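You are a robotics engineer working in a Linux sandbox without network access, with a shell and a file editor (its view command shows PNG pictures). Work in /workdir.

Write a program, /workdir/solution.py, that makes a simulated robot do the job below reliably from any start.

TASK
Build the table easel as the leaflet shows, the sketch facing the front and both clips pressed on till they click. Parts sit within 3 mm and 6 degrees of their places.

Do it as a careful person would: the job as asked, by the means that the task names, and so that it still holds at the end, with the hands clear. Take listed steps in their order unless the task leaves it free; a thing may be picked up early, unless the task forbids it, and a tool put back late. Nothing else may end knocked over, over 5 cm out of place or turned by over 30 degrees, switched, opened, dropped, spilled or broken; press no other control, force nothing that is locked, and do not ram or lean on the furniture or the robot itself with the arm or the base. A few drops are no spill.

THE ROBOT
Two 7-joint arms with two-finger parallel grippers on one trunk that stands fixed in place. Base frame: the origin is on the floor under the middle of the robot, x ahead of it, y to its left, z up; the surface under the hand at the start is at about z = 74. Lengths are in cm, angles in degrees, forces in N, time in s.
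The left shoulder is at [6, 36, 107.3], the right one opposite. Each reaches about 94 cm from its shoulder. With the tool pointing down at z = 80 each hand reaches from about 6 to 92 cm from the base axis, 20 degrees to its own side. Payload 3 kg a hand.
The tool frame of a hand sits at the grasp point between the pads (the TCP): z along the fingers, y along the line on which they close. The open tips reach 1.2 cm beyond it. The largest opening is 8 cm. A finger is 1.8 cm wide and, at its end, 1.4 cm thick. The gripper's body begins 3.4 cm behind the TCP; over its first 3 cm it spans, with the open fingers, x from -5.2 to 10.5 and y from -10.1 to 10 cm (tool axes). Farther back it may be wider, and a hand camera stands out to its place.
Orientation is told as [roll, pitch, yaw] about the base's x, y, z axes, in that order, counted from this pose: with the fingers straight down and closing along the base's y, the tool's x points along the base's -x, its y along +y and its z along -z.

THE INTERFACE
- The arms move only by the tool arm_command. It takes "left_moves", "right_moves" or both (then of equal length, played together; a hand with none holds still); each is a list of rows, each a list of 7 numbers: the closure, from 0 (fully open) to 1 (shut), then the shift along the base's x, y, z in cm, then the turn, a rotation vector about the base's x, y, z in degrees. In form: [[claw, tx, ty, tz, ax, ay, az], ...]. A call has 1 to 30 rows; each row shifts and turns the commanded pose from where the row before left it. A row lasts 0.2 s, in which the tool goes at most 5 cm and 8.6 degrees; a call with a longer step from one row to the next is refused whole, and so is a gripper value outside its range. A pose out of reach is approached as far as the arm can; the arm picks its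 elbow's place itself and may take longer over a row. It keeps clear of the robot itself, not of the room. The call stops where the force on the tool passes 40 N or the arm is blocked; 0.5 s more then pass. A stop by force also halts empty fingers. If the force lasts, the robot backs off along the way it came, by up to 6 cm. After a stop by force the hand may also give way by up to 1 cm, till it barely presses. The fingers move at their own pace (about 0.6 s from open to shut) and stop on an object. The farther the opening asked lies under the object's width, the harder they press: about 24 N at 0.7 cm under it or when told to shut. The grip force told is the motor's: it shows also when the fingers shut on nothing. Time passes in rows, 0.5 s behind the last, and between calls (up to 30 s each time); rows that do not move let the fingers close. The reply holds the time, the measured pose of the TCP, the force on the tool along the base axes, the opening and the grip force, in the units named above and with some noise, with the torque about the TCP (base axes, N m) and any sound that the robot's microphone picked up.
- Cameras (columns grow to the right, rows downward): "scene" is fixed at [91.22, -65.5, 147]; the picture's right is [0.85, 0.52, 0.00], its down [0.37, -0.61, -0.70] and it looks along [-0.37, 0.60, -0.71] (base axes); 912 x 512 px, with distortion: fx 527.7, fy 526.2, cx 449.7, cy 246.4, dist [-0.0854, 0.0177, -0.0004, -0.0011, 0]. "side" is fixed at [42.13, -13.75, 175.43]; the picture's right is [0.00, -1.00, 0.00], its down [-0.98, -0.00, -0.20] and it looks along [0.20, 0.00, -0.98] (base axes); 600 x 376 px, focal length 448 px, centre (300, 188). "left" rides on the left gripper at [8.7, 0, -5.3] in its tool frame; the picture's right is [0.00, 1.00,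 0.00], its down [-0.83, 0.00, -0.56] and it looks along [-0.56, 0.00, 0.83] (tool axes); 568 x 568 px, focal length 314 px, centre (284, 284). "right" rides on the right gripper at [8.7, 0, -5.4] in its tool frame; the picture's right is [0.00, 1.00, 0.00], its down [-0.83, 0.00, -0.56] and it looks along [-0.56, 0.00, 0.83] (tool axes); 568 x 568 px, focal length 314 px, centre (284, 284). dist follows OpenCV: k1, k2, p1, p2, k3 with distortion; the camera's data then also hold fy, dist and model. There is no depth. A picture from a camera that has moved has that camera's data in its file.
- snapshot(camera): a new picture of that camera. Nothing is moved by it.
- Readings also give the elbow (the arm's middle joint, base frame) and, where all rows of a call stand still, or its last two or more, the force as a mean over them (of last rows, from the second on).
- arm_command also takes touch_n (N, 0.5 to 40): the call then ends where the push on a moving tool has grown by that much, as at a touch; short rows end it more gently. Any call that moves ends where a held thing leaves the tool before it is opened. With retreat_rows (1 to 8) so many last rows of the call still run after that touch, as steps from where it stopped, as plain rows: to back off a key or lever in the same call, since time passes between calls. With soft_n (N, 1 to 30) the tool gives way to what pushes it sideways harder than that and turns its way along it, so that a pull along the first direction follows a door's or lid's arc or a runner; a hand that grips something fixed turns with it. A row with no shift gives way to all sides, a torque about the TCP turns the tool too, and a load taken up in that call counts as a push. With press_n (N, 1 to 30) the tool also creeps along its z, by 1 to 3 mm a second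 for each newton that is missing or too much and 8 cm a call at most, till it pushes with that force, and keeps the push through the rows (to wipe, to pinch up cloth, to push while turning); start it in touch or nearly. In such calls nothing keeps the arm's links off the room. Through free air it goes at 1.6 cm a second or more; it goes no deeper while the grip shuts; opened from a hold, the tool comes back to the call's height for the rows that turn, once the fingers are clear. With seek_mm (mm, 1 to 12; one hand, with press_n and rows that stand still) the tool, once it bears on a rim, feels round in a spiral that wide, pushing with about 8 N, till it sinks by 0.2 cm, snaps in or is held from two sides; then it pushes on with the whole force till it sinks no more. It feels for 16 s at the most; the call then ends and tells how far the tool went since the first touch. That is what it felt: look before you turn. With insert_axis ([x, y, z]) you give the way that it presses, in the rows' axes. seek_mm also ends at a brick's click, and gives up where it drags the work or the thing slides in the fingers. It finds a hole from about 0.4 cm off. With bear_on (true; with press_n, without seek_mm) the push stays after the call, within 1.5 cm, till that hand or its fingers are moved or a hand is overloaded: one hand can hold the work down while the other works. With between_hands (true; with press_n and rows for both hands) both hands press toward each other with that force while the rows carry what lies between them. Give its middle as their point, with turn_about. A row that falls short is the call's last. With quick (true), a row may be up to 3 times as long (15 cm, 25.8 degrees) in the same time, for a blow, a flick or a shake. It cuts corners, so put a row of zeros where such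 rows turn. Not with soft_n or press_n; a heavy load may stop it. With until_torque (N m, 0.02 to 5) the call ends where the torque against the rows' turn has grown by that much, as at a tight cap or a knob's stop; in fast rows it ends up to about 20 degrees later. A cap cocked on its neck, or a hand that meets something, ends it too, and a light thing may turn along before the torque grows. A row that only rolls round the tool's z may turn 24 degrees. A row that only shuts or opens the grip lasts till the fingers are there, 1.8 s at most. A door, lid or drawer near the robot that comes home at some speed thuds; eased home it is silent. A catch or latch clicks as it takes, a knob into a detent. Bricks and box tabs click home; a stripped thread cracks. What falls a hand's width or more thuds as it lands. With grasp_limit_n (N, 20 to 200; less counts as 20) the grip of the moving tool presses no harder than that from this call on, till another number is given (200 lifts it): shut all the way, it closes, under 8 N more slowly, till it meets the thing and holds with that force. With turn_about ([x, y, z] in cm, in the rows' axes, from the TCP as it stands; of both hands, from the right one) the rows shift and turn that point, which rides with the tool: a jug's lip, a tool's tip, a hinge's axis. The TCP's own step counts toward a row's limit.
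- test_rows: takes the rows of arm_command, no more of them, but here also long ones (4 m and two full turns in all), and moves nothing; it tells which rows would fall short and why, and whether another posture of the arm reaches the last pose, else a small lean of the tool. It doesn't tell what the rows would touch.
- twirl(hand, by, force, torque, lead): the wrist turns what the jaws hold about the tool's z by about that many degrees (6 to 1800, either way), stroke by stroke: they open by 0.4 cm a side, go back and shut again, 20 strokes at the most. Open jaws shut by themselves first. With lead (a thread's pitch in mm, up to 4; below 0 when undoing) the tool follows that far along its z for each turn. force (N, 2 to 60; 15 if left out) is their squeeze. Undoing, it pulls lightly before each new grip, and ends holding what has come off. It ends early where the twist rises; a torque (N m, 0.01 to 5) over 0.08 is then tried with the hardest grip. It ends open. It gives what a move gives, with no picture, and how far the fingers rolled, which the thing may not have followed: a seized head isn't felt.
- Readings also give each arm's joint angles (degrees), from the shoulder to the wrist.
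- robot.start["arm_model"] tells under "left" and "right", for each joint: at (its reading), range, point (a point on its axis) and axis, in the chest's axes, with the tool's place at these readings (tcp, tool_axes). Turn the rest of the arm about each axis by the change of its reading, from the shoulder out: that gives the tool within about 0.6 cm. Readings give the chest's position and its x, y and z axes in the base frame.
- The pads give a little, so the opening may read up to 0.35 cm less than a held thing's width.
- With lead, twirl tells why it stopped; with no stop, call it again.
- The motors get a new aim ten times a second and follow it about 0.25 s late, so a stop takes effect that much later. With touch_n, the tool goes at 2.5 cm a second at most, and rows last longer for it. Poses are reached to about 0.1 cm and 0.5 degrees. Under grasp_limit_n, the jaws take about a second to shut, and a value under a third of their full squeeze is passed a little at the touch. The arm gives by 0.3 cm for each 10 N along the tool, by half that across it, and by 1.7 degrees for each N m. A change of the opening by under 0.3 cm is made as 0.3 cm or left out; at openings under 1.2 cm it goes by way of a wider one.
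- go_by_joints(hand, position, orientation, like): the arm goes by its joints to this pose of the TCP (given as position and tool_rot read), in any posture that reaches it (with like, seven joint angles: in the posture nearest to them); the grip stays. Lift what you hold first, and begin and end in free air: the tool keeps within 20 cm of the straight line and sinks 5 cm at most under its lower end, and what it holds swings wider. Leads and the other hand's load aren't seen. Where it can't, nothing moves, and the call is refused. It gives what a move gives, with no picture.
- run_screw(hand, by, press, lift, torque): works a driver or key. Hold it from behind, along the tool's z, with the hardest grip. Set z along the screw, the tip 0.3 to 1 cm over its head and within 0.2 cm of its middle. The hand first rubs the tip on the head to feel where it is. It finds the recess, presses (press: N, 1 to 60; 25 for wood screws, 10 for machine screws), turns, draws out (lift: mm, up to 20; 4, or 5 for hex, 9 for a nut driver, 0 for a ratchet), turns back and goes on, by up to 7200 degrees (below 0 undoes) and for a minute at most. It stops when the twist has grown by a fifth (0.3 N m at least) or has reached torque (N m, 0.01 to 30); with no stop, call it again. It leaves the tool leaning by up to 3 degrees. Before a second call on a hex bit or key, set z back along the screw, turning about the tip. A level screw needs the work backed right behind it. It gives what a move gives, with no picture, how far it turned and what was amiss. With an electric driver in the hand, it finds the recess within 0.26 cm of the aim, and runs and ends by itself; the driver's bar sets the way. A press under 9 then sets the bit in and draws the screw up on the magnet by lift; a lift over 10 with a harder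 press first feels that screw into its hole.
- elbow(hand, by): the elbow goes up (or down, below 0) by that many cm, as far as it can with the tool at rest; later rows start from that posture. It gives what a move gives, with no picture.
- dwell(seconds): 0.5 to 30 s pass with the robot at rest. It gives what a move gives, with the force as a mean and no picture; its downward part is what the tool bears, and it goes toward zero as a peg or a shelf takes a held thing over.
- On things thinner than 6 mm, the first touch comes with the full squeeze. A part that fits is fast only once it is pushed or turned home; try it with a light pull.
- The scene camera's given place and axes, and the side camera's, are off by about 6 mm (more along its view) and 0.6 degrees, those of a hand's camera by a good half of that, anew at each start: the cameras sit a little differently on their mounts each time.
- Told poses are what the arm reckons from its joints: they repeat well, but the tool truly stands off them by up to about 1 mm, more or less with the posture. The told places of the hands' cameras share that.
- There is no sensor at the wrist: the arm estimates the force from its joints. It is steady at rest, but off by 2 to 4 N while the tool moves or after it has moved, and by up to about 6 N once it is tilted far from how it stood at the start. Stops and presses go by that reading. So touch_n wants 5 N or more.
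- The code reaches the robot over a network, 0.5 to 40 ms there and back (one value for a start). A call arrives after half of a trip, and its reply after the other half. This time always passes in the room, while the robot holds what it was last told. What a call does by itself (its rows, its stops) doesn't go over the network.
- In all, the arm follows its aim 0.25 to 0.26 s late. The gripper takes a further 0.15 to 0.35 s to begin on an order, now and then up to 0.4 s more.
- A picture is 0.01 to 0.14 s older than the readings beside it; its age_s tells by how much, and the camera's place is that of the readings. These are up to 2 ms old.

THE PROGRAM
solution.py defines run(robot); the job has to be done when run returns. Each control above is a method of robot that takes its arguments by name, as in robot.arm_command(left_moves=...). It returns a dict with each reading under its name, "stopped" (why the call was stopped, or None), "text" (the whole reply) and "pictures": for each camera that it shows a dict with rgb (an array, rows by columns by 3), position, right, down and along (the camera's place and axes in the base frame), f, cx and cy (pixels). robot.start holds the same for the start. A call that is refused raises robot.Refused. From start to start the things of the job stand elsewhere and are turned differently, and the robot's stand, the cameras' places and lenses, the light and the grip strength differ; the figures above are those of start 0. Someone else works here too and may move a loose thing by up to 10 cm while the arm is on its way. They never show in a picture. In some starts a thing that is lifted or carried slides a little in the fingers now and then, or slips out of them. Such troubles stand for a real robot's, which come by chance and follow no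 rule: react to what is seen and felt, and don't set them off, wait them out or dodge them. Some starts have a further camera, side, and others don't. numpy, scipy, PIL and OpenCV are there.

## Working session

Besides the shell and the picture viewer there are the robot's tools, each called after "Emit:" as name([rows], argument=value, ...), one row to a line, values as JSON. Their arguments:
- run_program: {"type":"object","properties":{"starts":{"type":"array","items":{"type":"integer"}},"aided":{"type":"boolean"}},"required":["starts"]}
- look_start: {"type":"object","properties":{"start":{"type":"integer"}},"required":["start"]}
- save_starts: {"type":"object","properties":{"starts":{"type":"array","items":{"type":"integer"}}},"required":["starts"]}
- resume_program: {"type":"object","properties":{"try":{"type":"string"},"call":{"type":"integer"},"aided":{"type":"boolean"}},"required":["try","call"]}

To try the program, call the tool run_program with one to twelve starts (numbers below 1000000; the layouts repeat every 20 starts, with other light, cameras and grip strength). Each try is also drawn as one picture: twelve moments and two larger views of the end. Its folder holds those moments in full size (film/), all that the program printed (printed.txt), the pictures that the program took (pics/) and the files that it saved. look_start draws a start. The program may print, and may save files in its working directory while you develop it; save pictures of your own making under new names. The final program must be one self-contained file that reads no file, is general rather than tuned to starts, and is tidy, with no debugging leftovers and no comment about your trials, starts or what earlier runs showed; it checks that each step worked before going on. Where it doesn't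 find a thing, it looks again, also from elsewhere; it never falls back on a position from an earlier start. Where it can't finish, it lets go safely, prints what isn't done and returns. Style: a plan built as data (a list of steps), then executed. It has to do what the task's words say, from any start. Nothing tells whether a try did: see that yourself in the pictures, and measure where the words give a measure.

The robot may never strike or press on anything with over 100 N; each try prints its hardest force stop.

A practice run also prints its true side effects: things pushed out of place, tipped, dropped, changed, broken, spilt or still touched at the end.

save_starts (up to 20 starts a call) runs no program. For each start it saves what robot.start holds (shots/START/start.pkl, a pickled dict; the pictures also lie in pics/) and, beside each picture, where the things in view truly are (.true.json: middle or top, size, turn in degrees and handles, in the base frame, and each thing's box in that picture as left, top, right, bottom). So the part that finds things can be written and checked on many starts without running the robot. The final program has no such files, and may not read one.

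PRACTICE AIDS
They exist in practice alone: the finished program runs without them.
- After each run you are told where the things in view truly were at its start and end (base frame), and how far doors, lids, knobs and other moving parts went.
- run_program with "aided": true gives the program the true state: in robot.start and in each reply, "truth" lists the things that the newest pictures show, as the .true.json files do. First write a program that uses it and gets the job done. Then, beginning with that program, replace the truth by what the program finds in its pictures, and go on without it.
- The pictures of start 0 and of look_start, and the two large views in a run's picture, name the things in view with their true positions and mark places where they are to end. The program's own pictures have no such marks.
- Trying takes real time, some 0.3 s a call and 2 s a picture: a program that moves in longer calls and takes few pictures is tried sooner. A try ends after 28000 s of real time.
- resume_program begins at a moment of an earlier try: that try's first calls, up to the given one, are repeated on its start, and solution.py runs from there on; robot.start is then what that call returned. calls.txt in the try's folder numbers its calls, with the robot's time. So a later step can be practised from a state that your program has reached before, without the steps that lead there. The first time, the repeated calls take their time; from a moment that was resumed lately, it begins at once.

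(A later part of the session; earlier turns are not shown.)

```bash
cd /workdir; cat dev/devrun.py dev/stub.sh dev/final.py dev/build.sh tmp/brief.sh tmp/ed.py tmp/calls.py; ls runs | tail -30
```

```text
import sys,time,traceback,pickle,glob; sys.path.insert(0,'/workdir/dev')
import easel, numpy as np
from spy import Spy
def fmt(a):
    if isinstance(a,np.ndarray): return '['+' '.join(fmt(x) for x in a)+']'
    if isinstance(a,(float,np.floating)):
        s=f'{a:.2f}'.rstrip('0').rstrip('.'); return '0' if s in('-0','') else s
    if isinstance(a,(tuple,list)): return '('+' '.join(fmt(x) for x in a)+')'
    return str(a)
KINDS={k.name:k for k in easel.KIT}
class P(pickle.Pickler):
    def persistent_id(s,o):
        if isinstance(o,easel.Kind): return o.name
        if isinstance(o,Spy): return 'robot'
        if isinstance(o,easel.View): return 'none'
class U(pickle.Unpickler):
    def persistent_load(s,p): return s.robot if p=='robot' else None if p=='none' else KINDS[p]
def load_state(path,robot=None):
    u=U(open(path,'rb')); u.robot=robot; n,b=u.load()
    b.hands[0].partner,b.hands[1].partner=b.hands[::-1]
    for h in b.hands: h.clicked=False
    b.__dict__.setdefault('pressed_on',set()); b.__dict__.setdefault('dead_ends',0); b.__dict__.setdefault('last_places',{}); b.__dict__.setdefault('last_built',[])
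    b.__dict__.setdefault('found_free',{})
    if 'bounds' not in b.__dict__:
        col=np.round(b.bare[:,1]/.4); b.bounds=easel.Bounds(np.median([b.bare[col==c,0].min() for c in np.unique(col)]),np.percentile(b.bare[:,1],99.5),b.wall)
    for t in b.things: t.__dict__.setdefault('setbacks',[])
    return n,b
class Done(BaseException): pass
NAMES={'easel side':'side','cross rail':'rail','pencil ledge':'ledge','drawing board':'board','board clip':'clip','stump cup':'cup'}
def true_end(robot,note):
    things={}
    for p in robot.log[-8:]:
        t=p['truth']
        if not t: continue
        for x in (t['things'] if isinstance(t,dict) else t): things[x['name'],tuple(np.round(x['centre'],0))]=x
    if not things: return
    base=[x for x in things.values() if x['name']=='easel base'][0]
    B=robot.builder.base.pose
    T=easel.pose(np.array(base['centre'])-[0,0,1],B[:3,:3]); out=[]
    for step in easel.PLAN:
        want=easel.apply(step.seat,step.kind.solid.middle)
        c=[easel.apply(easel.inverse(T),x['centre'])-want for x in things.values() if NAMES.get(x['name'])==step.kind.name]
        if c: out+=[step.name[:2]+step.kind.name[0],min(c,key=np.linalg.norm)]
    note('TRUE',*out)
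def run(robot,f=None,state=None,until=None,most=999,fallen=False,scene=None):
    if state and ',' in state:
        def gap(path):
            r=load_state('/workdir/'+path.replace('/workdir/',''))[1].hands[0].readings
            return np.abs(np.subtract(r['left_position'],robot.start['left_position'])).sum()+abs(r['t']-robot.start['t'])
        state='/workdir/'+min(state.split(','),key=gap).replace('/workdir/','')
    robot=Spy(robot); log=open('log.txt','w'); t0=time.time()
    easel.print=lambda *a:(note('PRINT',*a),a[0].startswith('Look') or print(*a))
    def note(*a):
        log.write(f'{robot.n} {robot.last["t"]:.0f}s '+' '.join(fmt(x) for x in a)+'\n'); log.flush()
    easel.note=note
    do=easel.Builder.advance; count=[]
    def logged(self,step,*a):
        self.hands[0].readings.pop('pictures',None)
        count.append(1)
        if step.name==until or len(count)>most: raise Done
        note('====',step.name); P(open(f'state_{robot.n}.pkl','wb')).dump((robot.n,self)); robot.builder=self
        return do(self,step,*a)
    easel.Builder.advance=logged
    if state:
        robot.n,b=load_state(state,robot)
        robot.last.update(b.hands[0].readings)
        for t in b.things: t.frame=easel.rigid(t.frame)
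        def init(self,r): self.__dict__.update(b.__dict__)
        easel.Builder.__init__=init
        survey=easel.Builder.survey; first=[1]
        easel.Builder.survey=lambda self,*a:(first.pop() if first else survey(self,*a))
        if fallen:  # resumed just after a slip that happened in the earlier try
            t,_,m=b.choose(b.next_step()); t.hand,t.grip,t.frame=m.hand,m.grip,easel.inverse(m.grip.tool); b.in_work=t
            b.hands[0].readings.update(robot.start); robot.last.update(robot.start); robot.n=fallen
            for h in b.hands: h.aim=h.tool; h.closure=1.0 if h is m.hand else 1-h.gap/8
            def again(self): raise easel.Trouble('resumed')
            easel.Builder.survey=again
        if scene:
            import scen
            def setup(self):
                robot.builder=self; getattr(scen,scene[0])(self,*scene[1:])
            easel.Builder.survey=setup
    try: (f or easel.run)(robot)
    except Done: pass
    except Exception: note(traceback.format_exc()); print(traceback.format_exc()[-300:])
    finally:
        try: true_end(robot,note)
        except Exception as e: note('no truth',e)
        note('real',time.time()-t0); robot.save()
#!/bin/bash
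# usage: stub.sh [state file] [more arguments]
/workdir/dev/build.sh
if [ -z "$1" ]; then S=None; else S="'/workdir/$1'"; fi
echo "import sys; sys.path.insert(0,'/workdir/dev')
import devrun
def run(robot): devrun.run(robot,state=$S,$2)" > /workdir/solution.py
"""Builds solution.py from src, without the development notes."""
import ast,subprocess,sys
subprocess.run(['/workdir/dev/build.sh'])
src=open('/workdir/dev/easel.py').read()
def strip(src):
    tree=ast.parse(src); lines=src.split('\n'); drop=set()
    def isnote(n): return isinstance(n,ast.Expr) and isinstance(n.value,ast.Call) and getattr(n.value.func,'id','')=='note'
    for n in ast.walk(tree):
        if isnote(n): drop|=set(range(n.lineno-1,n.end_lineno))
        if isinstance(n,ast.FunctionDef) and n.name in('note','miss'):
            drop|=set(range(n.lineno-1,n.end_lineno+(2 if n.name=='note' else 1)))
    for i,l in enumerate(lines):
        if l.rstrip().endswith('# dev'): drop.add(i)
    return '\n'.join(l for i,l in enumerate(lines) if i not in drop)
out=strip(src); ast.parse(out)
open(sys.argv[1] if len(sys.argv)>1 else '/workdir/solution.py','w').write(out)
print(len(out.split('\n')),'lines; long:',[i+1 for i,l in enumerate(out.split('\n')) if len(l)>120])
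#!/bin/bash
cat /workdir/src/[a-z]_*.py > /workdir/dev/easel.py
#!/bin/bash
# usage: brief.sh NNN
for d in /workdir/runs/$1_start*; do echo "--- $(basename $d)"; python3 - $d/log.txt <<'P'
import sys,re
out=[];cur=None
for l in open(sys.argv[1]):
    w=l.split()
    if len(w)<3 or not w[0].isdigit():
        if re.match(r'\S*(Error|Trouble|Refused)',l): out.append('EXC '+l.strip()[:150])
        continue
    if w[2]=='====': out.append('| '+w[0]+':'+''.join(x[0] for x in w[3:-1])+w[-1][:5])
    elif w[2]=='down': out.append('x' if w[4]=='True' else 'v')
    elif w[2]=='home': out.append('h'+l.split('[')[1].split(']')[0].replace(' ',','))
    elif w[2]=='pressed': out.append('p'+w[3]+w[4][0])
    elif w[2]=='refit': out.append('r')
    elif w[2]=='TROUBLE': out.append('!'+w[0]+'<'+' '.join(w[3:]).replace('stopped in row','row').replace('; the commanded pose is now the measured one','')[:60]+'>')
    elif w[2]=='heard': out.append('~'+' '.join(w[3:])[:30])
    elif w[2]=='PRINT' and w[3]!='Looking': out.append('** '+' '.join(w[3:]))
    elif w[2]=='real': out.append('END '+w[1]+' real '+w[3])
print(' '.join(out))
P
done
def sub(f,a,b,n=1):
    p='/workdir/src/'+[x for x in __import__('os').listdir('/workdir/src') if x.startswith(f+'_')][0]
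    s=open(p).read()
    assert s.count(a)>=1,(f,a[:60])
    assert n!=1 or s.count(a)==1,(f,'many',a[:60])
    open(p,'w').write(s.replace(a,b))
def between(f,a,b,new):
    p='/workdir/src/'+[x for x in __import__('os').listdir('/workdir/src') if x.startswith(f+'_')][0]
    s=open(p).read()
    assert s.count(a)==1,(f,a[:60],s.count(a))
    i=s.index(a); j=len(s) if b is None else s.index(b,i+1)
    open(p,'w').write(s[:i]+new+s[j:])
import sys,pickle
d=pickle.load(open(sys.argv[1]+'/spy.pkl','rb'))
a,b=int(sys.argv[2]),int(sys.argv[3])
for n,name,k,o in d['calls']:
    if a<=n<=b and name=='arm_command':
        kk={x:(len(y) if isinstance(y,list) else y) for x,y in k.items()}
        print(n,name,kk)
        if len(sys.argv)>4: print(o['text']); print([x for x in o])
        else:
            h='left' if 'left_moves' in k else 'right'
            print('   ',o['t'],o[h+'_position'],o[h+'_tool_rot'],'F',o[h+'_wrist_force'],'T',o[h+'_torque'],'gap',o[h+'_finger_gap'],o[h+'_grip_force'],o['stopped'])
041_start46
042_start68
042_start69
042_start70
042_start71
042_start72
042_start73
042_start74
042_start75
042_start76
042_start77
042_start78
042_start79
043_start78
044_start78
045_start78
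046_start80
046_start81
047_start82
047_start83
047_start84
047_start85
047_start86
047_start87
047_start88
047_start89
047_start90
047_start91
047_start92
047_start93
```

```bash
cd /workdir; cp -r src tmp/src_v10; awk '/==== top rail/{c++} c==1' runs/047_start91/log.txt | grep -v measure | cut -c1-150 | head -50; cat tmp/z1.py
```

```text
199 266s ==== top rail
199 266s way top rail put in left [0 0 2.6] 0.9 0.16 [57.93 -1.91 86.98] None
204 276s relocate rail 0.95 1 138 [0 -0.04 0.04] [-1.45 -0.04 -0.01]
207 279s relocate rail 0.93 0.98 131 [0 0.01 0] [0.12 0.02 0.02]
209 281s gripped 0.85 24.2 [0.3 -0.6 0.3]
214 287s refit rail 0.7 (0.85 110) [-0.06 0.01 -0.1] [0.14 -0.19 -0.04]
214 287s at [8.35 8.36] [[0.12 0.01] [0.09 0.09]] 0.03
217 296s watcher [6.36 -37.09 15.05] 28.03
219 296s at [8.33 8.34] [[0.09 0] [0.06 0.07]] 0.03
223 299s at [3.61 3.62] [[-0.03 0.08] [-0.03 0.04]] 0
223 299s rim 2.8 0 [0 0.25]
226 304s down -0.35 False [2.49 3.15] [[-0.02 0.19] [-0.04 0.24]] [0.8 -1 0.8]
228 304s at [2.52 3.17] [[-0.04 0.21] [-0.06 0.21]] 0
228 304s rim 2.8 1 [0 0.25]
232 308s down -0.35 False [1.67 2.41] [[-0.01 0.25] [-0.03 0.25]] [1.5 -0.6 0.4]
234 308s at [1.7 2.44] [[0 0.23] [0 0.22]] -0.02
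234 308s rim 1.4 0 [0 0]
238 313s down -0.35 False [1.15 1.82] [[-0.05 0] [-0.05 0.02]] [2.5 0.2 0]
240 313s at [1 1.78] [[-0.01 0.01] [0 0.02]] -0.03
240 313s rim 1.4 1 [0 0]
244 318s down -0.35 False [0.47 1.23] [[0.01 0.04] [0.02 0.03]] [0.3 0.8 3.3]
246 318s at [0.44 1.38] [[0.04 0.04] [-0.09 0.02]] 0.1
246 318s rim 1.4 1 [0 0]
250 323s down -0.35 False [0.58 1.31] [[0.15 0.1] [0.03 0.05]] [-0.4 0.9 6.1]
252 323s at [0.45 1.46] [[0.03 0.05] [0.04 0.07]] -0.06
252 323s rim 1.4 1 [0.04 0.04]
256 328s down -0.35 False [0.61 1.29] [[0.09 0.07] [0.12 0.07]] [-0.9 0.5 5.2]
258 328s at [0.43 1.47] [[0.02 0.05] [0.1 0.01]] -0.13
258 328s rim 1.4 1 [-0.04 -0.04]
262 333s down -0.35 False [0.5 1.25] [[-0.11 -0.06] [0 -0.08]] [-0.1 -0.2 5.2]
264 333s at [0.33 1.5] [[0.02 0.03] [0.11 0]] -0.15
264 333s rim 1.4 1 [0.04 -0.04]
268 338s down -0.35 False [0.54 1.29] [[-0.03 0.03] [0.1 0.05]] [-1.7 -1.2 4]
270 338s at [0.37 1.49] [[0.03 0.05] [0.1 0.03]] -0.12
270 338s rim 1.4 1 [-0.04 0.04]
274 344s down -0.35 True [0.64 1.45] [[-0.07 0.1] [0.03 0.06]] [-0.5 -0.9 0.5]
276 344s at [0.62 1.45] [[0 0.04] [0.06 0.04]] -0.09
276 344s rim 1.4 1 [0 0]
280 349s down -0.35 False [0.54 1.31] [[-0.02 0.03] [0.05 -0.01]] [-1.3 0.6 5.6]
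282 349s at [0.43 1.48] [[0.01 0.03] [0.05 0.03]] -0.09
282 349s rim 1.4 1 [0.08 0]
286 354s down -0.35 True [0.54 1.3] [[0.11 0.03] [0.17 0.02]] [-0.2 0.6 1.9]
288 354s at [0.39 1.5] [[0.05 0.04] [0.21 0.03]] -0.21
288 354s rim 1.4 1 [0 0.08]
292 360s down -0.35 True [0.56 1.36] [[-0.13 0.12] [0.06 0.07]] [-0.7 0 1.4]
294 360s at [0.4 1.49] [[0.04 0.06] [0.11 0.05]] -0.12
294 360s rim 1.4 1 [-0.08 0]
298 365s down -0.35 False [0.59 1.38] [[-0.05 0] [0.04 -0.01]] [-1 0.3 4.7]
300 365s at [0.56 1.51] [[0.07 0.03] [0.09 0.03]] -0.05
300 365s rim 1.4 1 [0 -0.08]
import glob,re,collections
cnt=collections.Counter(); 
for f in sorted(glob.glob('runs/03[3-9]_*/log.txt')+glob.glob('runs/04*/log.txt')):
    step=None; seq=[]
    def flush():
        if not seq: return
        by=collections.Counter((r,n) for r,n,_ in seq)
        for (r,n),c in by.items():
            cnt[(step.split()[-1] if 'rail' not in step else step),r,min(c,9)]+=1
            if c>2: print(f[5:17],step,r,n,c,[x[2] for x in seq if x[:2]==(r,n)][-1])
    for l in open(f):
        if '====' in l: flush(); step=l.split('==== ')[1].strip(); seq=[]
        m=re.search(r's rim ([\d.]+) (\d) (\[.*\])',l)
        if m: seq.append((m[1],m[2],m[3]))
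    flush()
for k in sorted(cnt): print(k,cnt[k])
```

```bash
cd /workdir; cat src/d_fit.py | sed -n 1,285p
```

```text
# ---------------------------------------------------------------------------- fitting edges

EDGE_ERROR = 0.012
TRUST = 2.0
# The shifts and turns that some parts are free to make in their seats. The others sway with the sides.
PLAY = {SIDE: ((0.05, 0.06, 0.04), (0.4, 2.0, 0.4)), BOARD: ((0.3, 0.2, 0.05), (1.0, 0.4, 0.4)),
        CLIP: ((0.3, 0.1, 0.06), 1.0)}


class Unknown:
    """A small motion of something about a frame, with the value and the spread expected of it."""

    def __init__(self, frame, shift, degrees, expected=np.zeros(6), start=np.zeros(6)):
        self.frame, self.expected, self.twist = frame, expected, start
        self.spread = np.r_[np.broadcast_to(shift, 3), np.radians(np.broadcast_to(degrees, 3))]

    def motion(self):
        return self.frame @ from_twist(self.twist) @ inverse(self.frame)

    def plausible(self):
        return (np.abs(self.twist - self.expected) < 3.5 * self.spread).all()


def at_rest(thing, shift, degrees):
    """A part may have slid and turned on what it stands on; a thin one may lean in its slot."""
    if np.abs(thing.pose[2, :3]).max() < 0.985:
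        return loose(thing, shift, degrees)
    if thing.pose[2, 2] < 0.5:
        return Unknown(pose(thing.middle()), (shift, shift, 0.05), (0.3, 0.3, degrees))
    leaning = np.where(thing.kind.solid.high[1::-1] < 0.7, min(degrees, 2), 0.12)
    return Unknown(thing.pose, (shift, shift, 0.04), (*leaning, degrees))


def in_fingers(thing, shift, degrees, start=np.zeros(6)):
    """A part may slide along the pads and turn about their middle, but it stays flat against them."""
    pads, rock = pose(0.3 * Z), thing.grip.rock
    flat = to_twist(inverse(thing.frame @ thing.grip.tool @ pads) @ pads) * (0, 1, 0, 1, 0, 1)
    return Unknown(pads, (shift, 0.1, shift), (rock, degrees, rock), flat + start, start)


def in_seat(thing, seat):
    """A part has a little play about its seat."""
    back = min((to_twist(inverse(thing.pose) @ seat @ twin) for twin in thing.kind.twins), key=np.linalg.norm)
    sway = 0.05 + 0.02 * (seat[2, 3] - TABLE)
    return Unknown(thing.pose, *PLAY.get(thing.kind, ((sway, 0.06, 0.04), 0.4)), back)


def loose(thing, shift, degrees):
    return Unknown(pose(thing.middle(), thing.pose[:3, :3]), shift, degrees)


# For every point: how the unknowns move it, the offsets and strengths of the picture's edges near it, the
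# pixels in a centimetre, the edge that it lies on, the direction in the part along which it measures,
# whether it lies within the part's outline, and whether it blurs together with another edge.
EdgePoints = namedtuple("EdgePoints", "slopes offsets strengths scale edges ways inner blurred")


def joined(rows):
    return EdgePoints(*map(np.concatenate, zip(*(points for _, points in rows)))) if rows else None


class Fit:
    """Moves things, and if asked the cameras, till their edges lie on those of the pictures.

    `unknowns` maps each thing, hand (for its camera's mount) or view (for the arm's error in
    that picture) to an Unknown. Things that ride on another one name it in `carried`.
    """

    def __init__(self, views, unknowns, scene, carried=None):
        self.views, self.unknowns, self.carried = views, unknowns, carried or {}
        self.things = [key for key in unknowns if isinstance(key, Thing)]
        self.things += [thing for thing in self.carried if thing not in unknowns]
        self.scene = list(dict.fromkeys(self.things + list(scene)))
        self.columns = {key: slice(6 * i, 6 * i + 6) for i, key in enumerate(unknowns)}
        self.spread = np.concatenate([u.spread for u in unknowns.values()] + [[]])

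    def motion(self, key):
        return self.unknowns[key].motion() if key in self.unknowns else np.eye(4)

    def frames(self, view):
        """The tool's frame and the world's, as this view's camera has them."""
        tool = inverse(self.motion(view.hand) @ view.hand.mount)
        return tool, tool @ inverse(view.tool @ self.motion(view))

    def parent(self, thing, view):
        """The frame in which a thing's pose is kept, as this view's camera has it."""
        tool, world = self.frames(view)
        if thing.hand:
            return tool if thing.hand is view.hand else world @ view.partner_tool
        return world @ self.motion(self.carried.get(thing))

    def seen_pose(self, thing, view):
        return self.parent(thing, view) @ self.motion(thing) @ thing.frame

    def slopes(self, thing, view, points, pull):
        """How each unknown moves the picture of these points along `pull`."""
        tool, world = self.frames(view)
        movers = [(thing, self.parent(thing, view), 1), (view.hand, tool, -1)]
        if thing.hand is not view.hand:
            movers += [(view, tool, -1), (self.carried.get(thing), world, 1)]
        slopes = np.zeros((len(points), len(self.spread)))
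        for key, parent, sign in movers:
            if key in self.unknowns:
                frame = parent @ self.unknowns[key].frame
                arm = points - apply(frame, self.unknowns[key].twist[:3])
                slopes[:, self.columns[key]] = sign * np.c_[pull @ frame[:3, :3],
                                                            np.cross(arm, pull) @ frame[:3, :3]]
        return slopes

    def hiders(self, view):
        tool, world = self.frames(view)
        return [(thing.kind.solid, self.seen_pose(thing, view)) for thing in self.scene] + [
            (PALM, tool), (view.fingers, tool), (GRIPPER, world @ view.partner_tool),
            (view.partner_fingers, world @ view.partner_tool)]

    def visible(self, view, points):
        """Which of these points, given in the camera's frame, are in the picture and not hidden."""
        keep = (points[:, 2] > 2) & view.contains(view.project(points))
        keep[keep] = first_hit(self.hiders(view), points[keep]) > 0.997
        return keep

    def samples(self, view, thing, spacing):
        """Visible points on a thing's edges: place, pixel, edge normal in the picture, edge number."""
        ends = apply(self.seen_pose(thing, view), thing.kind.edges)
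        numbers = np.flatnonzero(ends[:, :, 2].max(1) > 2)
        ends = ends[numbers]
        lengths = np.linalg.norm(np.diff(view.project(ends), axis=1)[:, 0], axis=1)
        counts = np.clip((lengths - 2) / spacing, 0, 60).round().astype(int)
        edge = np.repeat(np.arange(len(ends)), counts)
        part = (np.arange(len(edge)) - np.repeat(counts.cumsum() - counts, counts) + 1) / (counts[edge] + 1)
        way = ends[edge, 1] - ends[edge, 0]
        points = ends[edge, 0] + part[:, None] * way
        pixels = view.project(points)
        along = unit(view.project(points + 1e-3 * way) - pixels)
        keep = self.visible(view, points)
        return points[keep], pixels[keep], along[keep] @ [[0, 1], [-1, 0]], numbers[edge[keep]]

    def measure(self, reach, spacing, only_sharp=False):
        """The edge points of each thing in each picture."""
        rows = []
        for view in self.views:
            for thing in self.things:
                points, pixels, normals, edges = self.samples(view, thing, spacing)
                blurred = too_near(pixels, normals)
                keep = ~(blurred & only_sharp)
                points, pixels, normals, edges = points[keep], pixels[keep], normals[keep], edges[keep]
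                if len(points) < 3:
                    continue
                pull = np.c_[normals, -(normals * points[:, :2]).sum(1) / points[:, 2]] * view.f / points[:, 2:]
                frame = self.seen_pose(thing, view)
                inside = [np.isfinite(thing.kind.solid.hit(
                    inverse(frame)[:3, 3], view.rays(pixels + side * normals) @ frame[:3, :3])) for side in (-2, 2)]
                offsets, strengths = view.edges_near(pixels, normals, reach, thing.kind.colour, inside)
                scale, ways = np.linalg.norm(pull, axis=1), unit(pull) @ frame[:3, :3]
                offsets -= (scale * thing.kind.inset(edges, ways))[:, None]
                rows.append((thing, EdgePoints(self.slopes(thing, view, points, pull), offsets, strengths,
                                               scale, edges, ways, inside[0] & inside[1], blurred[keep])))
        return rows

    def twists(self):
        return np.concatenate([u.twist for u in self.unknowns.values()])

    def step(self, change):
        for key, unknown in self.unknowns.items():
            unknown.twist = unknown.twist + change[self.columns[key]]

    def settle(self, data, change, widths):
        """Robust least squares from `change` on, each point drawn to its best edge nearby.

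        The points of one edge may all be a little out together, as its look depends on the light.
        """
        slopes, offsets, strengths, scale, edges = data[:5]
        rows, firsts = np.arange(len(slopes)), np.flatnonzero(np.diff(edges, prepend=-1))
        twists = np.concatenate([u.twist - u.expected for u in self.unknowns.values()])
        for width in widths:
            misses = offsets - (slopes @ change)[:, None]
            weights = strengths * np.exp(-0.5 * (misses / width) ** 2)
            best = weights.argmax(1)
            weight = TRUST * weights[rows, best] / max(width, 1.0) ** 2
            both, bias = np.c_[slopes, offsets[rows, best]], EDGE_ERROR * scale
            common = np.add.reduceat(both * (weight * bias)[:, None], firsts)
            sums = (both.T * weight) @ both - (common.T / (1 + np.add.reduceat(weight * bias ** 2, firsts))) @ common
            normal = sums[:-1, :-1] + np.diag(self.spread ** -2)
            change = np.linalg.solve(normal, sums[:-1, -1] - twists / self.spread ** 2)
        return change, weights[rows, best].sum() - 0.5 * (((twists + change) / self.spread) ** 2).sum()

    def search(self, reach):
        """Tries many motions within the expected spread and takes the best."""
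        data = joined(self.measure(reach, 7))
        if data is None:
            return self
        slopes, offsets, strengths = data[:3]
        width = max(1.5, reach / 9)
        table = (strengths[:, :, None] * np.exp(
            -0.5 * ((offsets[:, :, None] - np.arange(-reach - 1, reach + 2)) / width) ** 2)).max(1)
        table[:, [0, -1]] = 0
        trials = np.random.default_rng(0).normal(size=(2500, len(self.spread))) * self.spread
        trials[0] = 0
        cells = np.clip(np.rint(trials @ slopes.T) + reach + 1, 0, 2 * reach + 2).astype(int)
        scores = table[np.arange(len(table)), cells].sum(1)
        seeds = trials[np.r_[0, np.argsort(-scores)[:14]]]
        widths = np.geomspace(1.5 * width, 1.1, 8)
        self.step(max((self.settle(data, seed, widths) for seed in seeds), key=lambda found: found[1])[0])
        return self

    def refine(self, rounds=((6, 2.5), (4, 1.2))):
        for reach, width in rounds:
            data = joined(self.measure(reach, 4, only_sharp=True))
            if data is not None:
                self.step(self.settle(data, np.zeros(len(self.spread)), np.geomspace(width, 0.8, 5))[0])
        return self

    def support(self, wary=True, inner=1.0):
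        """For each thing, the share of its edge points that the pictures confirm, and their number.

        If wary, the edges across each axis count on their own too: a bar's long edges can't outvote its ends.
        `inner` is how much it counts that an edge between two faces of the thing doesn't show.
        """
        rows, result = self.measure(4, 4), dict.fromkeys(self.things, (0.0, 0))
        for thing in self.things:
            data = joined([row for row in rows if row[0] is thing])
            if data is not None:
                near = np.abs(data.offsets) < np.where(data.blurred, 1.8, 1.2)[:, None]
                found = (data.strengths * near).max(1) > 0.25
                weights = data.ways ** 2 * (np.where(data.inner & ~found, inner, 1) / (1 + data.blurred))[:, None]
                overall = found @ weights.sum(1) / weights.sum()
                by_axis = (found @ weights + 6 * overall) / (weights.sum(0) + 6)
                result[thing] = min(overall, by_axis.min() + 0.2 if wary else 1), (1 - data.blurred / 2).sum()
        return result

    def colouring(self, thing):
        """How well the pictures show a thing's own colours on its faces, from 0 to 1."""
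        kind, total, weight = thing.kind, 0.0, 1e-9
        for view in self.views:
            frame = self.seen_pose(thing, view)
            points = apply(frame, kind.skin)
            area = -(kind.skin_normals @ frame[:3, :3].T * unit(points)).sum(1) / (points ** 2).sum(1)
            keep = np.flatnonzero(area > 0)
            keep = keep[self.visible(view, points[keep])]
            if len(keep):
                own, paper = (sample(view.likeness(colour), view.project(points[keep])[None])[0]
                              for colour in (kind.colour, "paper"))
                total += np.where(kind.papered[keep], paper, own) @ area[keep]
                weight += area[keep].sum()
        return total / weight

    def open_above(self, cup):
        """Whether a standing cup's top looks darker than its walls. Edges hardly tell its mouth from its bottom."""
        walls, darker = CUP.skin[np.abs(CUP.skin[:, :2]).max(1) > 1.79], 0.0
        top = np.array(list(itertools.product((-0.8, 0, 0.8), (-0.8, 0, 0.8), [3 + 3.02 * np.sign(cup.pose[2, 2])])))
        for view in self.views:
            frame = self.seen_pose(cup, view)
            seen = [points[self.visible(view, points)] for points in (apply(frame, walls), apply(frame, top))]
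            if min(map(len, seen)) > 3 and abs(frame[:3, 2] @ unit(frame[:3, 3])) < 0.94:
                wall, end = (sample(view.shades, view.project(points)[None])[0, :, 2].mean() for points in seen)
                darker += wall - end
        return darker >= 0

    def quality(self, thing):
        share, count = self.support()[thing]
        return share * count / (count + 4) * self.colouring(thing)

    def commit(self):
        for thing in self.things:
            thing.frame = rigid(self.motion(self.carried.get(thing)) @ self.motion(thing) @ thing.frame)
        for key, unknown in self.unknowns.items():
            if isinstance(key, View):
                key.tool = key.tool @ unknown.motion()
            elif not isinstance(key, Thing):
                key.mount = unknown.motion() @ key.mount
            unknown.twist = np.zeros(6)
        return self


def too_near(pixels, normals, apart=3.5):
    """Which points have another, parallel edge so near that the two blur together."""
    blurred = np.zeros(len(pixels), bool)
    if len(pixels):
        i, j = cKDTree(pixels).query_pairs(apart + 1.5, output_type="ndarray").T
        across = np.abs(((pixels[i] - pixels[j]) * normals[i]).sum(1))
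        pairs = (np.abs((normals[i] * normals[j]).sum(1)) > 0.9) & (across > 0.7) & (across < apart)
        blurred[i[pairs]] = blurred[j[pairs]] = True
    return blurred
```

```bash
cd /workdir; awk '/==== top rail/{c++} c>=1' runs/047_start91/log.txt | grep -v "measure\|relocate" | cut -c1-110 | sed -n 51,125p; ls runs/047_start91/pics | sed -n 1,200p | tr '\n' ' ' | cut -c1-1500; cat tmp/u3.py
```

```text
306 370s rim 1.4 1 [0.08 0.08]
310 376s down -0.35 True [0.58 1.35] [[0.16 0.06] [0.2 0.08]] [-1 -1.3 0.8]
312 376s at [0.41 1.52] [[0.03 0.05] [0.12 0.03]] -0.14
312 376s rim 1.4 1 [-0.08 -0.08]
316 381s down -0.35 False [0.56 1.33] [[-0.15 -0.08] [-0.04 -0.08]] [-0.2 -0.4 5.7]
318 381s at [0.4 1.48] [[0.04 -0.04] [0.12 0.02]] -0.13
318 381s rim 1.4 1 [0.08 -0.08]
322 386s down -0.35 False [0.65 1.42] [[0.05 -0.08] [0.15 -0.06]] [0.9 -0.9 5.3]
324 386s at [0.58 1.47] [[0.05 -0.04] [0.15 -0.03]] -0.14
324 386s rim 1.4 1 [-0.08 0.08]
328 391s down -0.35 False [0.57 1.34] [[-0.17 0.17] [-0.06 0.09]] [-0.8 -1.1 4.6]
330 391s at [0.46 1.47] [[0.05 0.05] [0.03 0.09]] -0.03
330 391s rim 1.4 1 [0.14 0.14]
334 396s down -0.35 False [0.64 1.39] [[0.16 0.15] [0.16 0.14]] [0.6 -2.5 3.4]
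336 396s at [0.59 1.5] [[0.04 0.05] [0.03 0.11]] -0.03
336 396s rim 1.4 1 [-0.14 -0.14]
340 402s down -0.35 True [0.58 1.37] [[-0.06 -0.07] [-0.05 -0.12]] [0.9 -0.5 0.3]
342 402s at [0.47 1.52] [[0.07 0.01] [0.07 -0.17]] -0.04
344 407s PRINT Looking again, because the part does not go in.
344 407s TROUBLE the part does not go in
350 419s watcher [2.53 25.3 10.58] 45.93
352 419s ==== top rail
352 419s way top rail put in left [0.15 -0.01 2.37] 0.9 21.94 [57.91 -2.05 86.94] None
358 433s at [8.24 8.01] [[0.01 0.12] [0.18 -0.01]] -0.17
362 442s watcher [7.59 19.34 8.9] 60.71
364 442s at [8.14 8.07] [[0.27 0.12] [0.25 0.02]] 0.02
368 446s at [3.68 3.76] [[0.01 -0.06] [0.02 -0.03]] -0.01
368 446s rim 2.8 1 [0 0.25]
371 450s down -0.35 False [3.18 2.46] [[-0.01 0.25] [-0.02 0.26]] [-0.4 0.6 1]
373 450s at [3.19 2.48] [[-0.04 0.25] [-0.04 0.3]] -0.02
373 450s rim 2.8 0 [0 0.25]
377 455s down -0.35 False [2.62 1.87] [[0.01 0.26] [0 0.25]] [-0.4 0.7 4.3]
379 455s at [2.75 1.73] [[0.06 0.23] [-0.05 0.24]] 0.07
379 455s rim 2.8 0 [0 0.25]
383 460s down -0.35 False [2.46 1.82] [[0.05 0.27] [-0.04 0.26]] [0.8 1.2 1.1]
385 460s at [2.45 1.77] [[-0.03 0.29] [-0.04 0.25]] -0.02
385 460s rim 1.4 1 [0 0]
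389 465s down -0.35 False [1.79 1.09] [[-0.06 -0.03] [-0.06 -0.06]] [0.4 0.2 -0.2]
391 465s at [1.8 1.07] [[-0.04 -0.03] [-0.05 -0.04]] 0
391 465s rim 1.4 0 [0 0]
394 469s down -0.35 False [1.37 0.58] [[0.03 0.04] [0.01 0.03]] [-0.1 -0.6 4]
396 469s at [1.44 0.51] [[-0.03 0.05] [-0.06 0.02]] -0.01
396 469s rim 1.4 0 [0 0]
400 474s down -0.35 False [1.27 0.55] [[-0.06 0.04] [-0.07 0.03]] [-0.9 0.3 2.5]
402 474s at [1.37 0.5] [[0.08 0.03] [-0.06 0.03]] 0.11
402 474s rim 1.4 0 [0.04 0.04]
406 479s down -0.35 False [1.38 0.61] [[0.04 0.04] [-0.1 0.03]] [-1.4 1 4]
408 479s at [1.46 0.51] [[-0.1 0.03] [-0.06 0.03]] -0.07
408 479s rim 1.4 0 [-0.04 -0.04]
412 485s down -0.35 False [1.26 0.5] [[-0.07 -0.01] [-0.02 -0.03]] [0.4 -0.2 4.4]
414 485s at [1.48 0.32] [[-0.06 0] [-0.06 -0.05]] -0.06
414 485s rim 1.4 0 [0.04 -0.04]
418 490s down -0.35 False [1.27 0.53] [[0.07 -0.03] [0.11 0.03]] [-1.4 -0.2 5.1]
420 490s at [1.46 0.31] [[-0.06 -0.02] [-0.06 0.02]] -0.05
420 490s rim 1.4 0 [-0.04 0.04]
424 495s down -0.35 False [1.35 0.6] [[-0.03 0.08] [0 0.11]] [-0.8 1.1 6.3]
426 495s at [1.43 0.45] [[-0.02 0.08] [-0.06 0]] 0
426 495s rim 1.4 0 [0 0]
430 500s down -0.35 False [1.01 0.33] [[0.07 -0.03] [0.06 -0.06]] [0.3 1.2 2.6]
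432 500s at [1.05 0.36] [[0.04 0] [-0.01 0]] 0.03
434 504s home 0 [0.01 -0.01] [[-0.09 0.06] [-0.12 0.03]] [0.2 0.8 7] (-0.07 0)
436 504s at [0.02 -0.01] [[-0.05 0.02] [-0.04 0.03]] -0.01
441 508s released 0.97 [-0.05 -0.02 0.01 -0.14 0 -0.08]
441 508s ==== ledge
441 508s way ledge put in left [-8.8 0 1.8] 2.9 22.67 [51.82 -0.87 77.8] None
453 536s gripped 2.9 24.1 [0.9 0.1 1.9]
484 584s seeking ledge 1 False 0.13
484 584s seeking ledge 14 False 0.82
484 584s found ledge 0.82 [81.08 9.52 75.23] [0 0 1]
484 584s   seated left side [0.01 0.03 -0.03 -0.03 0.07 0.13]
484 584s   seated right side [0.02 0.06 -0.03 0.11 -0.01 0.1]
484 584s   seated low rail [0.04 0.05 -0.02 -0.11 0 0.14]
484 584s   seated top rail [-0.03 0.03 0.01 0.39 -0.01 -0.02]
484 584s ==== ledge
484 584s way ledge put in left [-8.8 0 1.8] 2.9 30.09 [51.88 -0.92 77.76] None
000_left.json 000_left.png 000_right.json 000_right.png 000_scene.json 000_scene.png 000_side.json 000_side.png 001_left.json 001_left.png 002_right.json 002_right.png 008_left.json 008_left.png 009_right.json 009_right.png 012_left.json 012_left.png 013_right.json 013_right.png 017_left.json 017_left.png 018_right.json 018_right.png 022_left.json 022_left.png 023_right.json 023_right.png 031_left.json 031_left.png 035_left.json 035_left.png 043_left.json 043_left.png 048_left.json 048_left.png 049_right.json 049_right.png 052_left.json 052_left.png 053_right.json 053_right.png 058_left.json 058_left.png 059_right.json 059_right.png 063_left.json 063_left.png 064_right.json 064_right.png 068_left.json 068_left.png 069_right.json 069_right.png 075_left.json 075_left.png 079_left.json 079_left.png 087_left.json 087_left.png 092_left.json 092_left.png 093_right.json 093_right.png 096_left.json 096_left.png 097_right.json 097_right.png 102_left.json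 102_left.png 103_right.json 103_right.png 106_left.json 106_left.png 107_right.json 107_right.png 112_left.json 112_left.png 113_right.json 113_right.png 119_left.json 119_left.png 123_left.json 123_left.png 136_left.json 136_left.png 139_left.json 139_left.png 143_left.json 143_left.png 146_left.json 146_left.png 152_left.json 152_left.png 153_right.json 153_right.png 156_left.json 156_left.png 157_right.json 157_right.png 161_left.json 161_left.png 162_right.json 162_right.png 166_left.json 166_left.png 167_right.json 167_right.png 
import sys; sys.path.insert(0,'/workdir/dev')
from tools import *
ims=[]
class V: pass
for a in sys.argv[2:]:
    r,cs=a.split(':'); d=pickle.load(open('runs/'+r+'/spy.pkl','rb'))
    for p in d['pics']:
        if p['call'] in map(int,cs.split(',')):
            v=V(); v.rgb=cv2.imdecode(p['rgb'],1); im=overlay(v,[],float(sys.argv[1])).copy(); cv2.putText(im,str(p['call']),(4,16),0,.6,(0,255,255),2); ims.append(im)
grid(ims,min(len(ims),max(1,int(1300/ims[0].shape[1]))))
```

```bash
cd /workdir; awk '/==== (right|left) clip/{c++} c>=1' runs/047_start88/log.txt | cut -c1-170 | sed -n 1,90p | grep -v relocate | tail -62; grep -h "refit clip" runs/04*/log.txt | cut -c1-120 | awk '{print}' | tail -40
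```

```text
339 424s home 0 [0.16] [[0.13 0]] [-2.6 1.9 7.8] (0 0)
340 428s pressed 18 False [0.07] [[0.33 -0.06]] [-3.5 2.8 18.5]
341 430s pressed 30 False [-0.21] [[0.46 -0.08]] [-5.9 6 29.4]
344 432s measure si 0.89/121 si 0.81/209 ra 0.96/237 ra 0.87/135 le 0.46/194 bo 0.73/184 ba 0.79/418 [-0.02 0.05 -0.03]
344 432s measure si 0.89/121 si 0.78/209 ra 0.96/237 ra 0.87/135 le 0.46/194 bo 0.74/182 ba 0.80/420 cl 0.57/61 [0 0 -0.01]
344 432s at [-0.1] [[-0.44 0.02]] 0
346 436s home 0 [-0.1] [[-0.04 0]] [-3.4 -0.4 11.2] (0 0)
347 438s pressed 18 False [-0.13] [[0 -0.01]] [-5.3 0.6 17.2]
348 441s pressed 30 False [-0.31] [[0.16 -0.01]] [-6.7 2.9 28.7]
349 443s heard snap
352 444s measure si 0.85/124 si 0.84/213 ra 0.95/237 ra 0.87/136 le 0.48/191 bo 0.77/189 ba 0.82/499 [-0.03 0.05 -0.05]
352 444s measure si 0.87/123 si 0.84/215 ra 0.95/237 ra 0.86/136 le 0.47/192 bo 0.79/187 ba 0.82/499 cl 0.60/57 [-0.01 0 -0.02]
352 444s at [-0.22] [[-0.45 -0.03]] 0
352 444s centre 0.25 0.29
355 446s measure si 0.88/127 si 0.82/164 ra 0.93/240 ra 0.81/136 le 0.48/188 bo 0.64/190 ba 0.76/434 [0 0.05 -0.03]
355 446s measure si 0.88/129 si 0.82/166 ra 0.92/240 ra 0.80/137 le 0.48/190 bo 0.63/189 ba 0.77/434 cl 0.59/58 [0 0.01 -0.01]
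355 446s at [-0.21] [[-0.66 -0.03]] 0
355 446s centre 0.13 0.18
358 448s measure si 0.88/129 si 0.83/161 ra 0.93/241 ra 0.80/139 le 0.48/194 bo 0.75/184 ba 0.78/429 [-0.01 0.05 -0.05]
358 448s refit clip 0.48 (0.56 35) [-0.13 0.02 0.2] [0.42 9.61 0]
358 448s refit clip 0.56 (0.7 34) [-0.3 0.02 0.35] [0.44 22.28 0.01]
358 448s measure si 0.87/130 si 0.83/161 ra 0.93/241 ra 0.80/139 le 0.48/191 bo 0.67/205 ba 0.79/433 cl 0.52/31 [0 0 -0.01]
358 448s at [-0.63] [[-0.17 -0.02]] 0
358 448s centre -0.01 0.04
363 452s measure si 0.89/107 si 0.85/149 ra 0.96/163 ra 0.83/241 le 0.41/113 bo 0.80/286 ba 0.77/421 [-0.03 0.06 -0.02]
363 452s released 0.92 [0 0.01 0.09 -0.4 -0.26 0.54]
363 452s ==== left clip
363 452s way left clip put in right [0 0 2] 1.3 19.35 [59.23 -0.33 92.24] None
374 473s gripped 1.23 36.9 [-0.1 0.9 0.9]
380 486s measure si 0.82/45 si 0.85/46 ra 0.99/113 ra 0.93/157 le 0.74/114 bo 0.73/176 cl 0.97/29 ba 0.88/121
380 486s measure si 0.82/45 si 0.85/46 ra 1.00/113 ra 0.93/157 le 0.71/112 bo 0.73/176 cl 0.97/29 ba 0.88/121 cl 0.80/88
380 486s at [6.69] [[-0.02 -1.08]] 0
383 492s watcher [8.56 24.33 21.66] 27.65
385 492s measure si 0.87/120 si 0.91/127 ra 0.98/225 ra 0.89/283 le 0.61/175 bo 0.80/326 cl 0.97/65 ba 0.78/344 [-0.02 -0.02 -0.06]
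385 492s measure si 0.87/120 si 0.91/127 ra 0.98/225 ra 0.89/283 le 0.61/175 bo 0.81/326 cl 0.95/65 ba 0.79/344 cl 0.81/93 [0 -0.04 -0.01]
385 492s at [6.78] [[-0.03 -1.06]] 0
389 495s measure si 0.82/151 si 0.89/99 ra 0.97/220 ra 0.92/286 le 0.45/275 bo 0.89/286 cl 0.78/94 ba 0.81/345 [-0.01 -0.01 -0.07]
389 495s measure si 0.82/151 si 0.88/99 ra 0.97/220 ra 0.92/286 le 0.45/275 bo 0.89/286 cl 0.77/94 ba 0.81/345 cl 0.87/85 [0 -0.02 -0.01]
389 495s at [2.38] [[-0.06 -0.03]] 0
389 495s rim 1.48 0 [0 0]
392 500s down -0.35 False [1.14] [[0.01 0]] [-1 0.6 -0.4]
394 500s measure si 0.79/141 si 0.85/98 ra 0.98/279 ra 0.90/279 le 0.54/251 bo 0.85/265 cl 0.70/96 ba 0.76/344 [0 0 -0.03]
394 500s measure si 0.79/141 si 0.85/98 ra 0.97/279 ra 0.90/279 le 0.54/251 bo 0.85/262 cl 0.75/88 ba 0.77/344 cl 0.74/80 [0.01 -0.01 -0.01]
394 500s at [1.09] [[0 0.03]] 0
394 500s rim 0.5 0 [0 0]
397 504s down -0.35 True [0.55] [[0.05 -0.05]] [-1.5 1.1 1.7]
399 504s measure si 0.90/150 si 0.83/103 ra 0.96/281 ra 0.89/277 le 0.52/257 bo 0.83/255 cl 0.56/98 ba 0.78/344 [-0.01 0.02 -0.07]
399 504s measure si 0.90/150 si 0.86/102 ra 0.96/281 ra 0.89/276 le 0.53/257 bo 0.83/256 cl 0.58/102 ba 0.79/345 cl 0.78/78 [0.01 0 -0.01]
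399 504s at [0.53] [[0.02 -0.04]] 0
399 504s rim 0.5 0 [0 0]
403 509s down -0.35 True [0.54] [[0.08 -0.01]] [-0.3 -0.4 1.9]
405 509s measure si 0.90/157 si 0.86/100 ra 0.98/282 ra 0.92/276 le 0.53/251 bo 0.85/258 cl 0.63/102 ba 0.76/343 [0 0.03 -0.06]
405 509s measure si 0.90/157 si 0.86/100 ra 0.98/282 ra 0.92/276 le 0.53/251 bo 0.84/258 cl 0.62/103 ba 0.79/343 cl 0.62/69 [0.01 0 -0.02]
405 509s at [0.53] [[0.07 -0.03]] 0
405 509s rim 0.5 0 [0.1 0]
409 515s down -0.35 False [0.51] [[0.14 -0.04]] [-1.4 0.9 5.3]
411 515s measure si 0.88/153 si 0.85/94 ra 0.96/277 ra 0.91/275 le 0.51/240 bo 0.85/257 cl 0.68/102 ba 0.77/344 [-0.02 0.04 -0.03]
411 515s measure si 0.88/153 si 0.86/95 ra 0.96/277 ra 0.91/275 le 0.51/240 bo 0.86/257 cl 0.68/104 ba 0.78/344 cl 0.71/70 [0 0.01 0]
411 515s at [0.54] [[0.11 0]] 0
411 515s rim 0.5 0 [-0.1 0]
415 520s down -0.35 False [0.18] [[-0.1 -0.03]] [-1.3 1.3 2.6]
417 520s measure si 0.89/189 si 0.84/104 ra 0.97/189 ra 0.90/267 le 0.51/262 bo 0.83/258 cl 0.64/73 ba 0.79/348 [0.02 0.02 -0.03]
450 596s refit clip 0.76 (0.85 68) [0.01 0.03 -0.01] [1.12 -0.24 0.07]
383 523s refit clip 0.77 (0.91 97) [0.14 0 -0.15] [0.23 0.76 -0.06]
430 608s refit clip 0.52 (0.77 66) [-0.43 -0.02 0.62] [-0.14 -1.84 0.1]
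430 608s refit clip 0.77 (0.87 67) [-0.19 -0.02 0.46] [-0.16 -0.61 0.12]
340 454s refit clip 0.81 (0.87 103) [-0.05 0.03 0.06] [0.79 -0.92 0.09]
381 513s refit clip 0.87 (0.94 96) [0.05 0.03 -0.01] [-0.23 -0.51 -0.16]
400 533s refit clip 0.81 (0.88 86) [0 0.04 -0.01] [-0.08 1.38 0.07]
321 396s refit clip 0.81 (0.88 98) [0.12 0 -0.09] [-0.19 0.34 -0.06]
383 478s refit clip 0.76 (0.9 100) [-0.03 0.02 0.02] [0.09 0.23 0.11]
386 481s refit clip 0.75 (0.86 100) [-0.01 0 0.01] [0.09 0.1 -0.03]
392 484s refit clip 0.75 (0.85 99) [0.01 -0.01 -0.01] [0.25 -0.14 -0.08]
528 634s refit clip 0.78 (0.86 95) [-0.04 0.01 0.02] [-0.28 -0.06 0.04]
335 420s refit clip 0.7 (0.88 89) [-0.15 -0.04 0.1] [0.14 -0.9 0.11]
361 469s refit clip 0.88 (0.95 99) [-0.01 0.01 -0.02] [-0.19 0.84 -0.07]
410 521s refit clip 0.77 (0.91 96) [-0.1 0.04 0.07] [0.12 -0.1 -0.05]
307 373s refit clip 0.8 (0.94 83) [0.13 -0.03 -0.18] [0.1 0.38 -0.02]
335 400s refit clip 0.81 (0.87 91) [0.03 0.02 -0.02] [-0.3 0.15 -0.19]
355 426s refit clip 0.41 (0.99 74) [0.14 -0.03 0.53] [0.04 -0.56 0.03]
323 415s refit clip 0.87 (0.98 95) [-0.09 0.01 -0.09] [-0.15 0.19 0.07]
358 469s refit clip 0.7 (0.78 79) [-0.14 0.01 -0.02] [-0.14 0.44 0.01]
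337 421s refit clip 0.64 (0.73 62) [-0.24 0.04 0.18] [0.15 -2.84 0.04]
358 448s refit clip 0.48 (0.56 35) [-0.13 0.02 0.2] [0.42 9.61 0]
358 448s refit clip 0.56 (0.7 34) [-0.3 0.02 0.35] [0.44 22.28 0.01]
400 484s refit clip 0.58 (0.68 95) [-0.01 0.02 0.02] [-0.53 -0.45 0.01]
400 484s refit clip 0.68 (0.74 90) [0.02 0.02 -0.08] [-0.41 -5.14 -0.01]
406 489s refit clip 0.59 (0.8 96) [0.04 -0.04 0.06] [-0.36 4.98 -0.01]
412 495s refit clip 0.73 (0.8 83) [-0.11 0.04 0.07] [0.26 -2.11 0.06]
604 742s refit clip 0.84 (0.91 114) [0 0 0.04] [0.04 -0.73 0.08]
561 722s refit clip 0.81 (0.9 91) [-0.03 0.03 0.02] [0.45 0.25 0.09]
564 724s refit clip 0.84 (0.94 90) [-0.01 0.04 0.01] [0.49 -0.05 0.1]
570 728s refit clip 0.83 (0.91 88) [-0.05 0.04 0.03] [0.32 -0.06 0.1]
573 730s refit clip 0.83 (0.93 90) [0 0.04 0] [0.41 -0.01 0.09]
594 765s refit clip 0.38 (0.91 78) [-0.03 0.02 0.24] [0.02 0.03 0.01]
```

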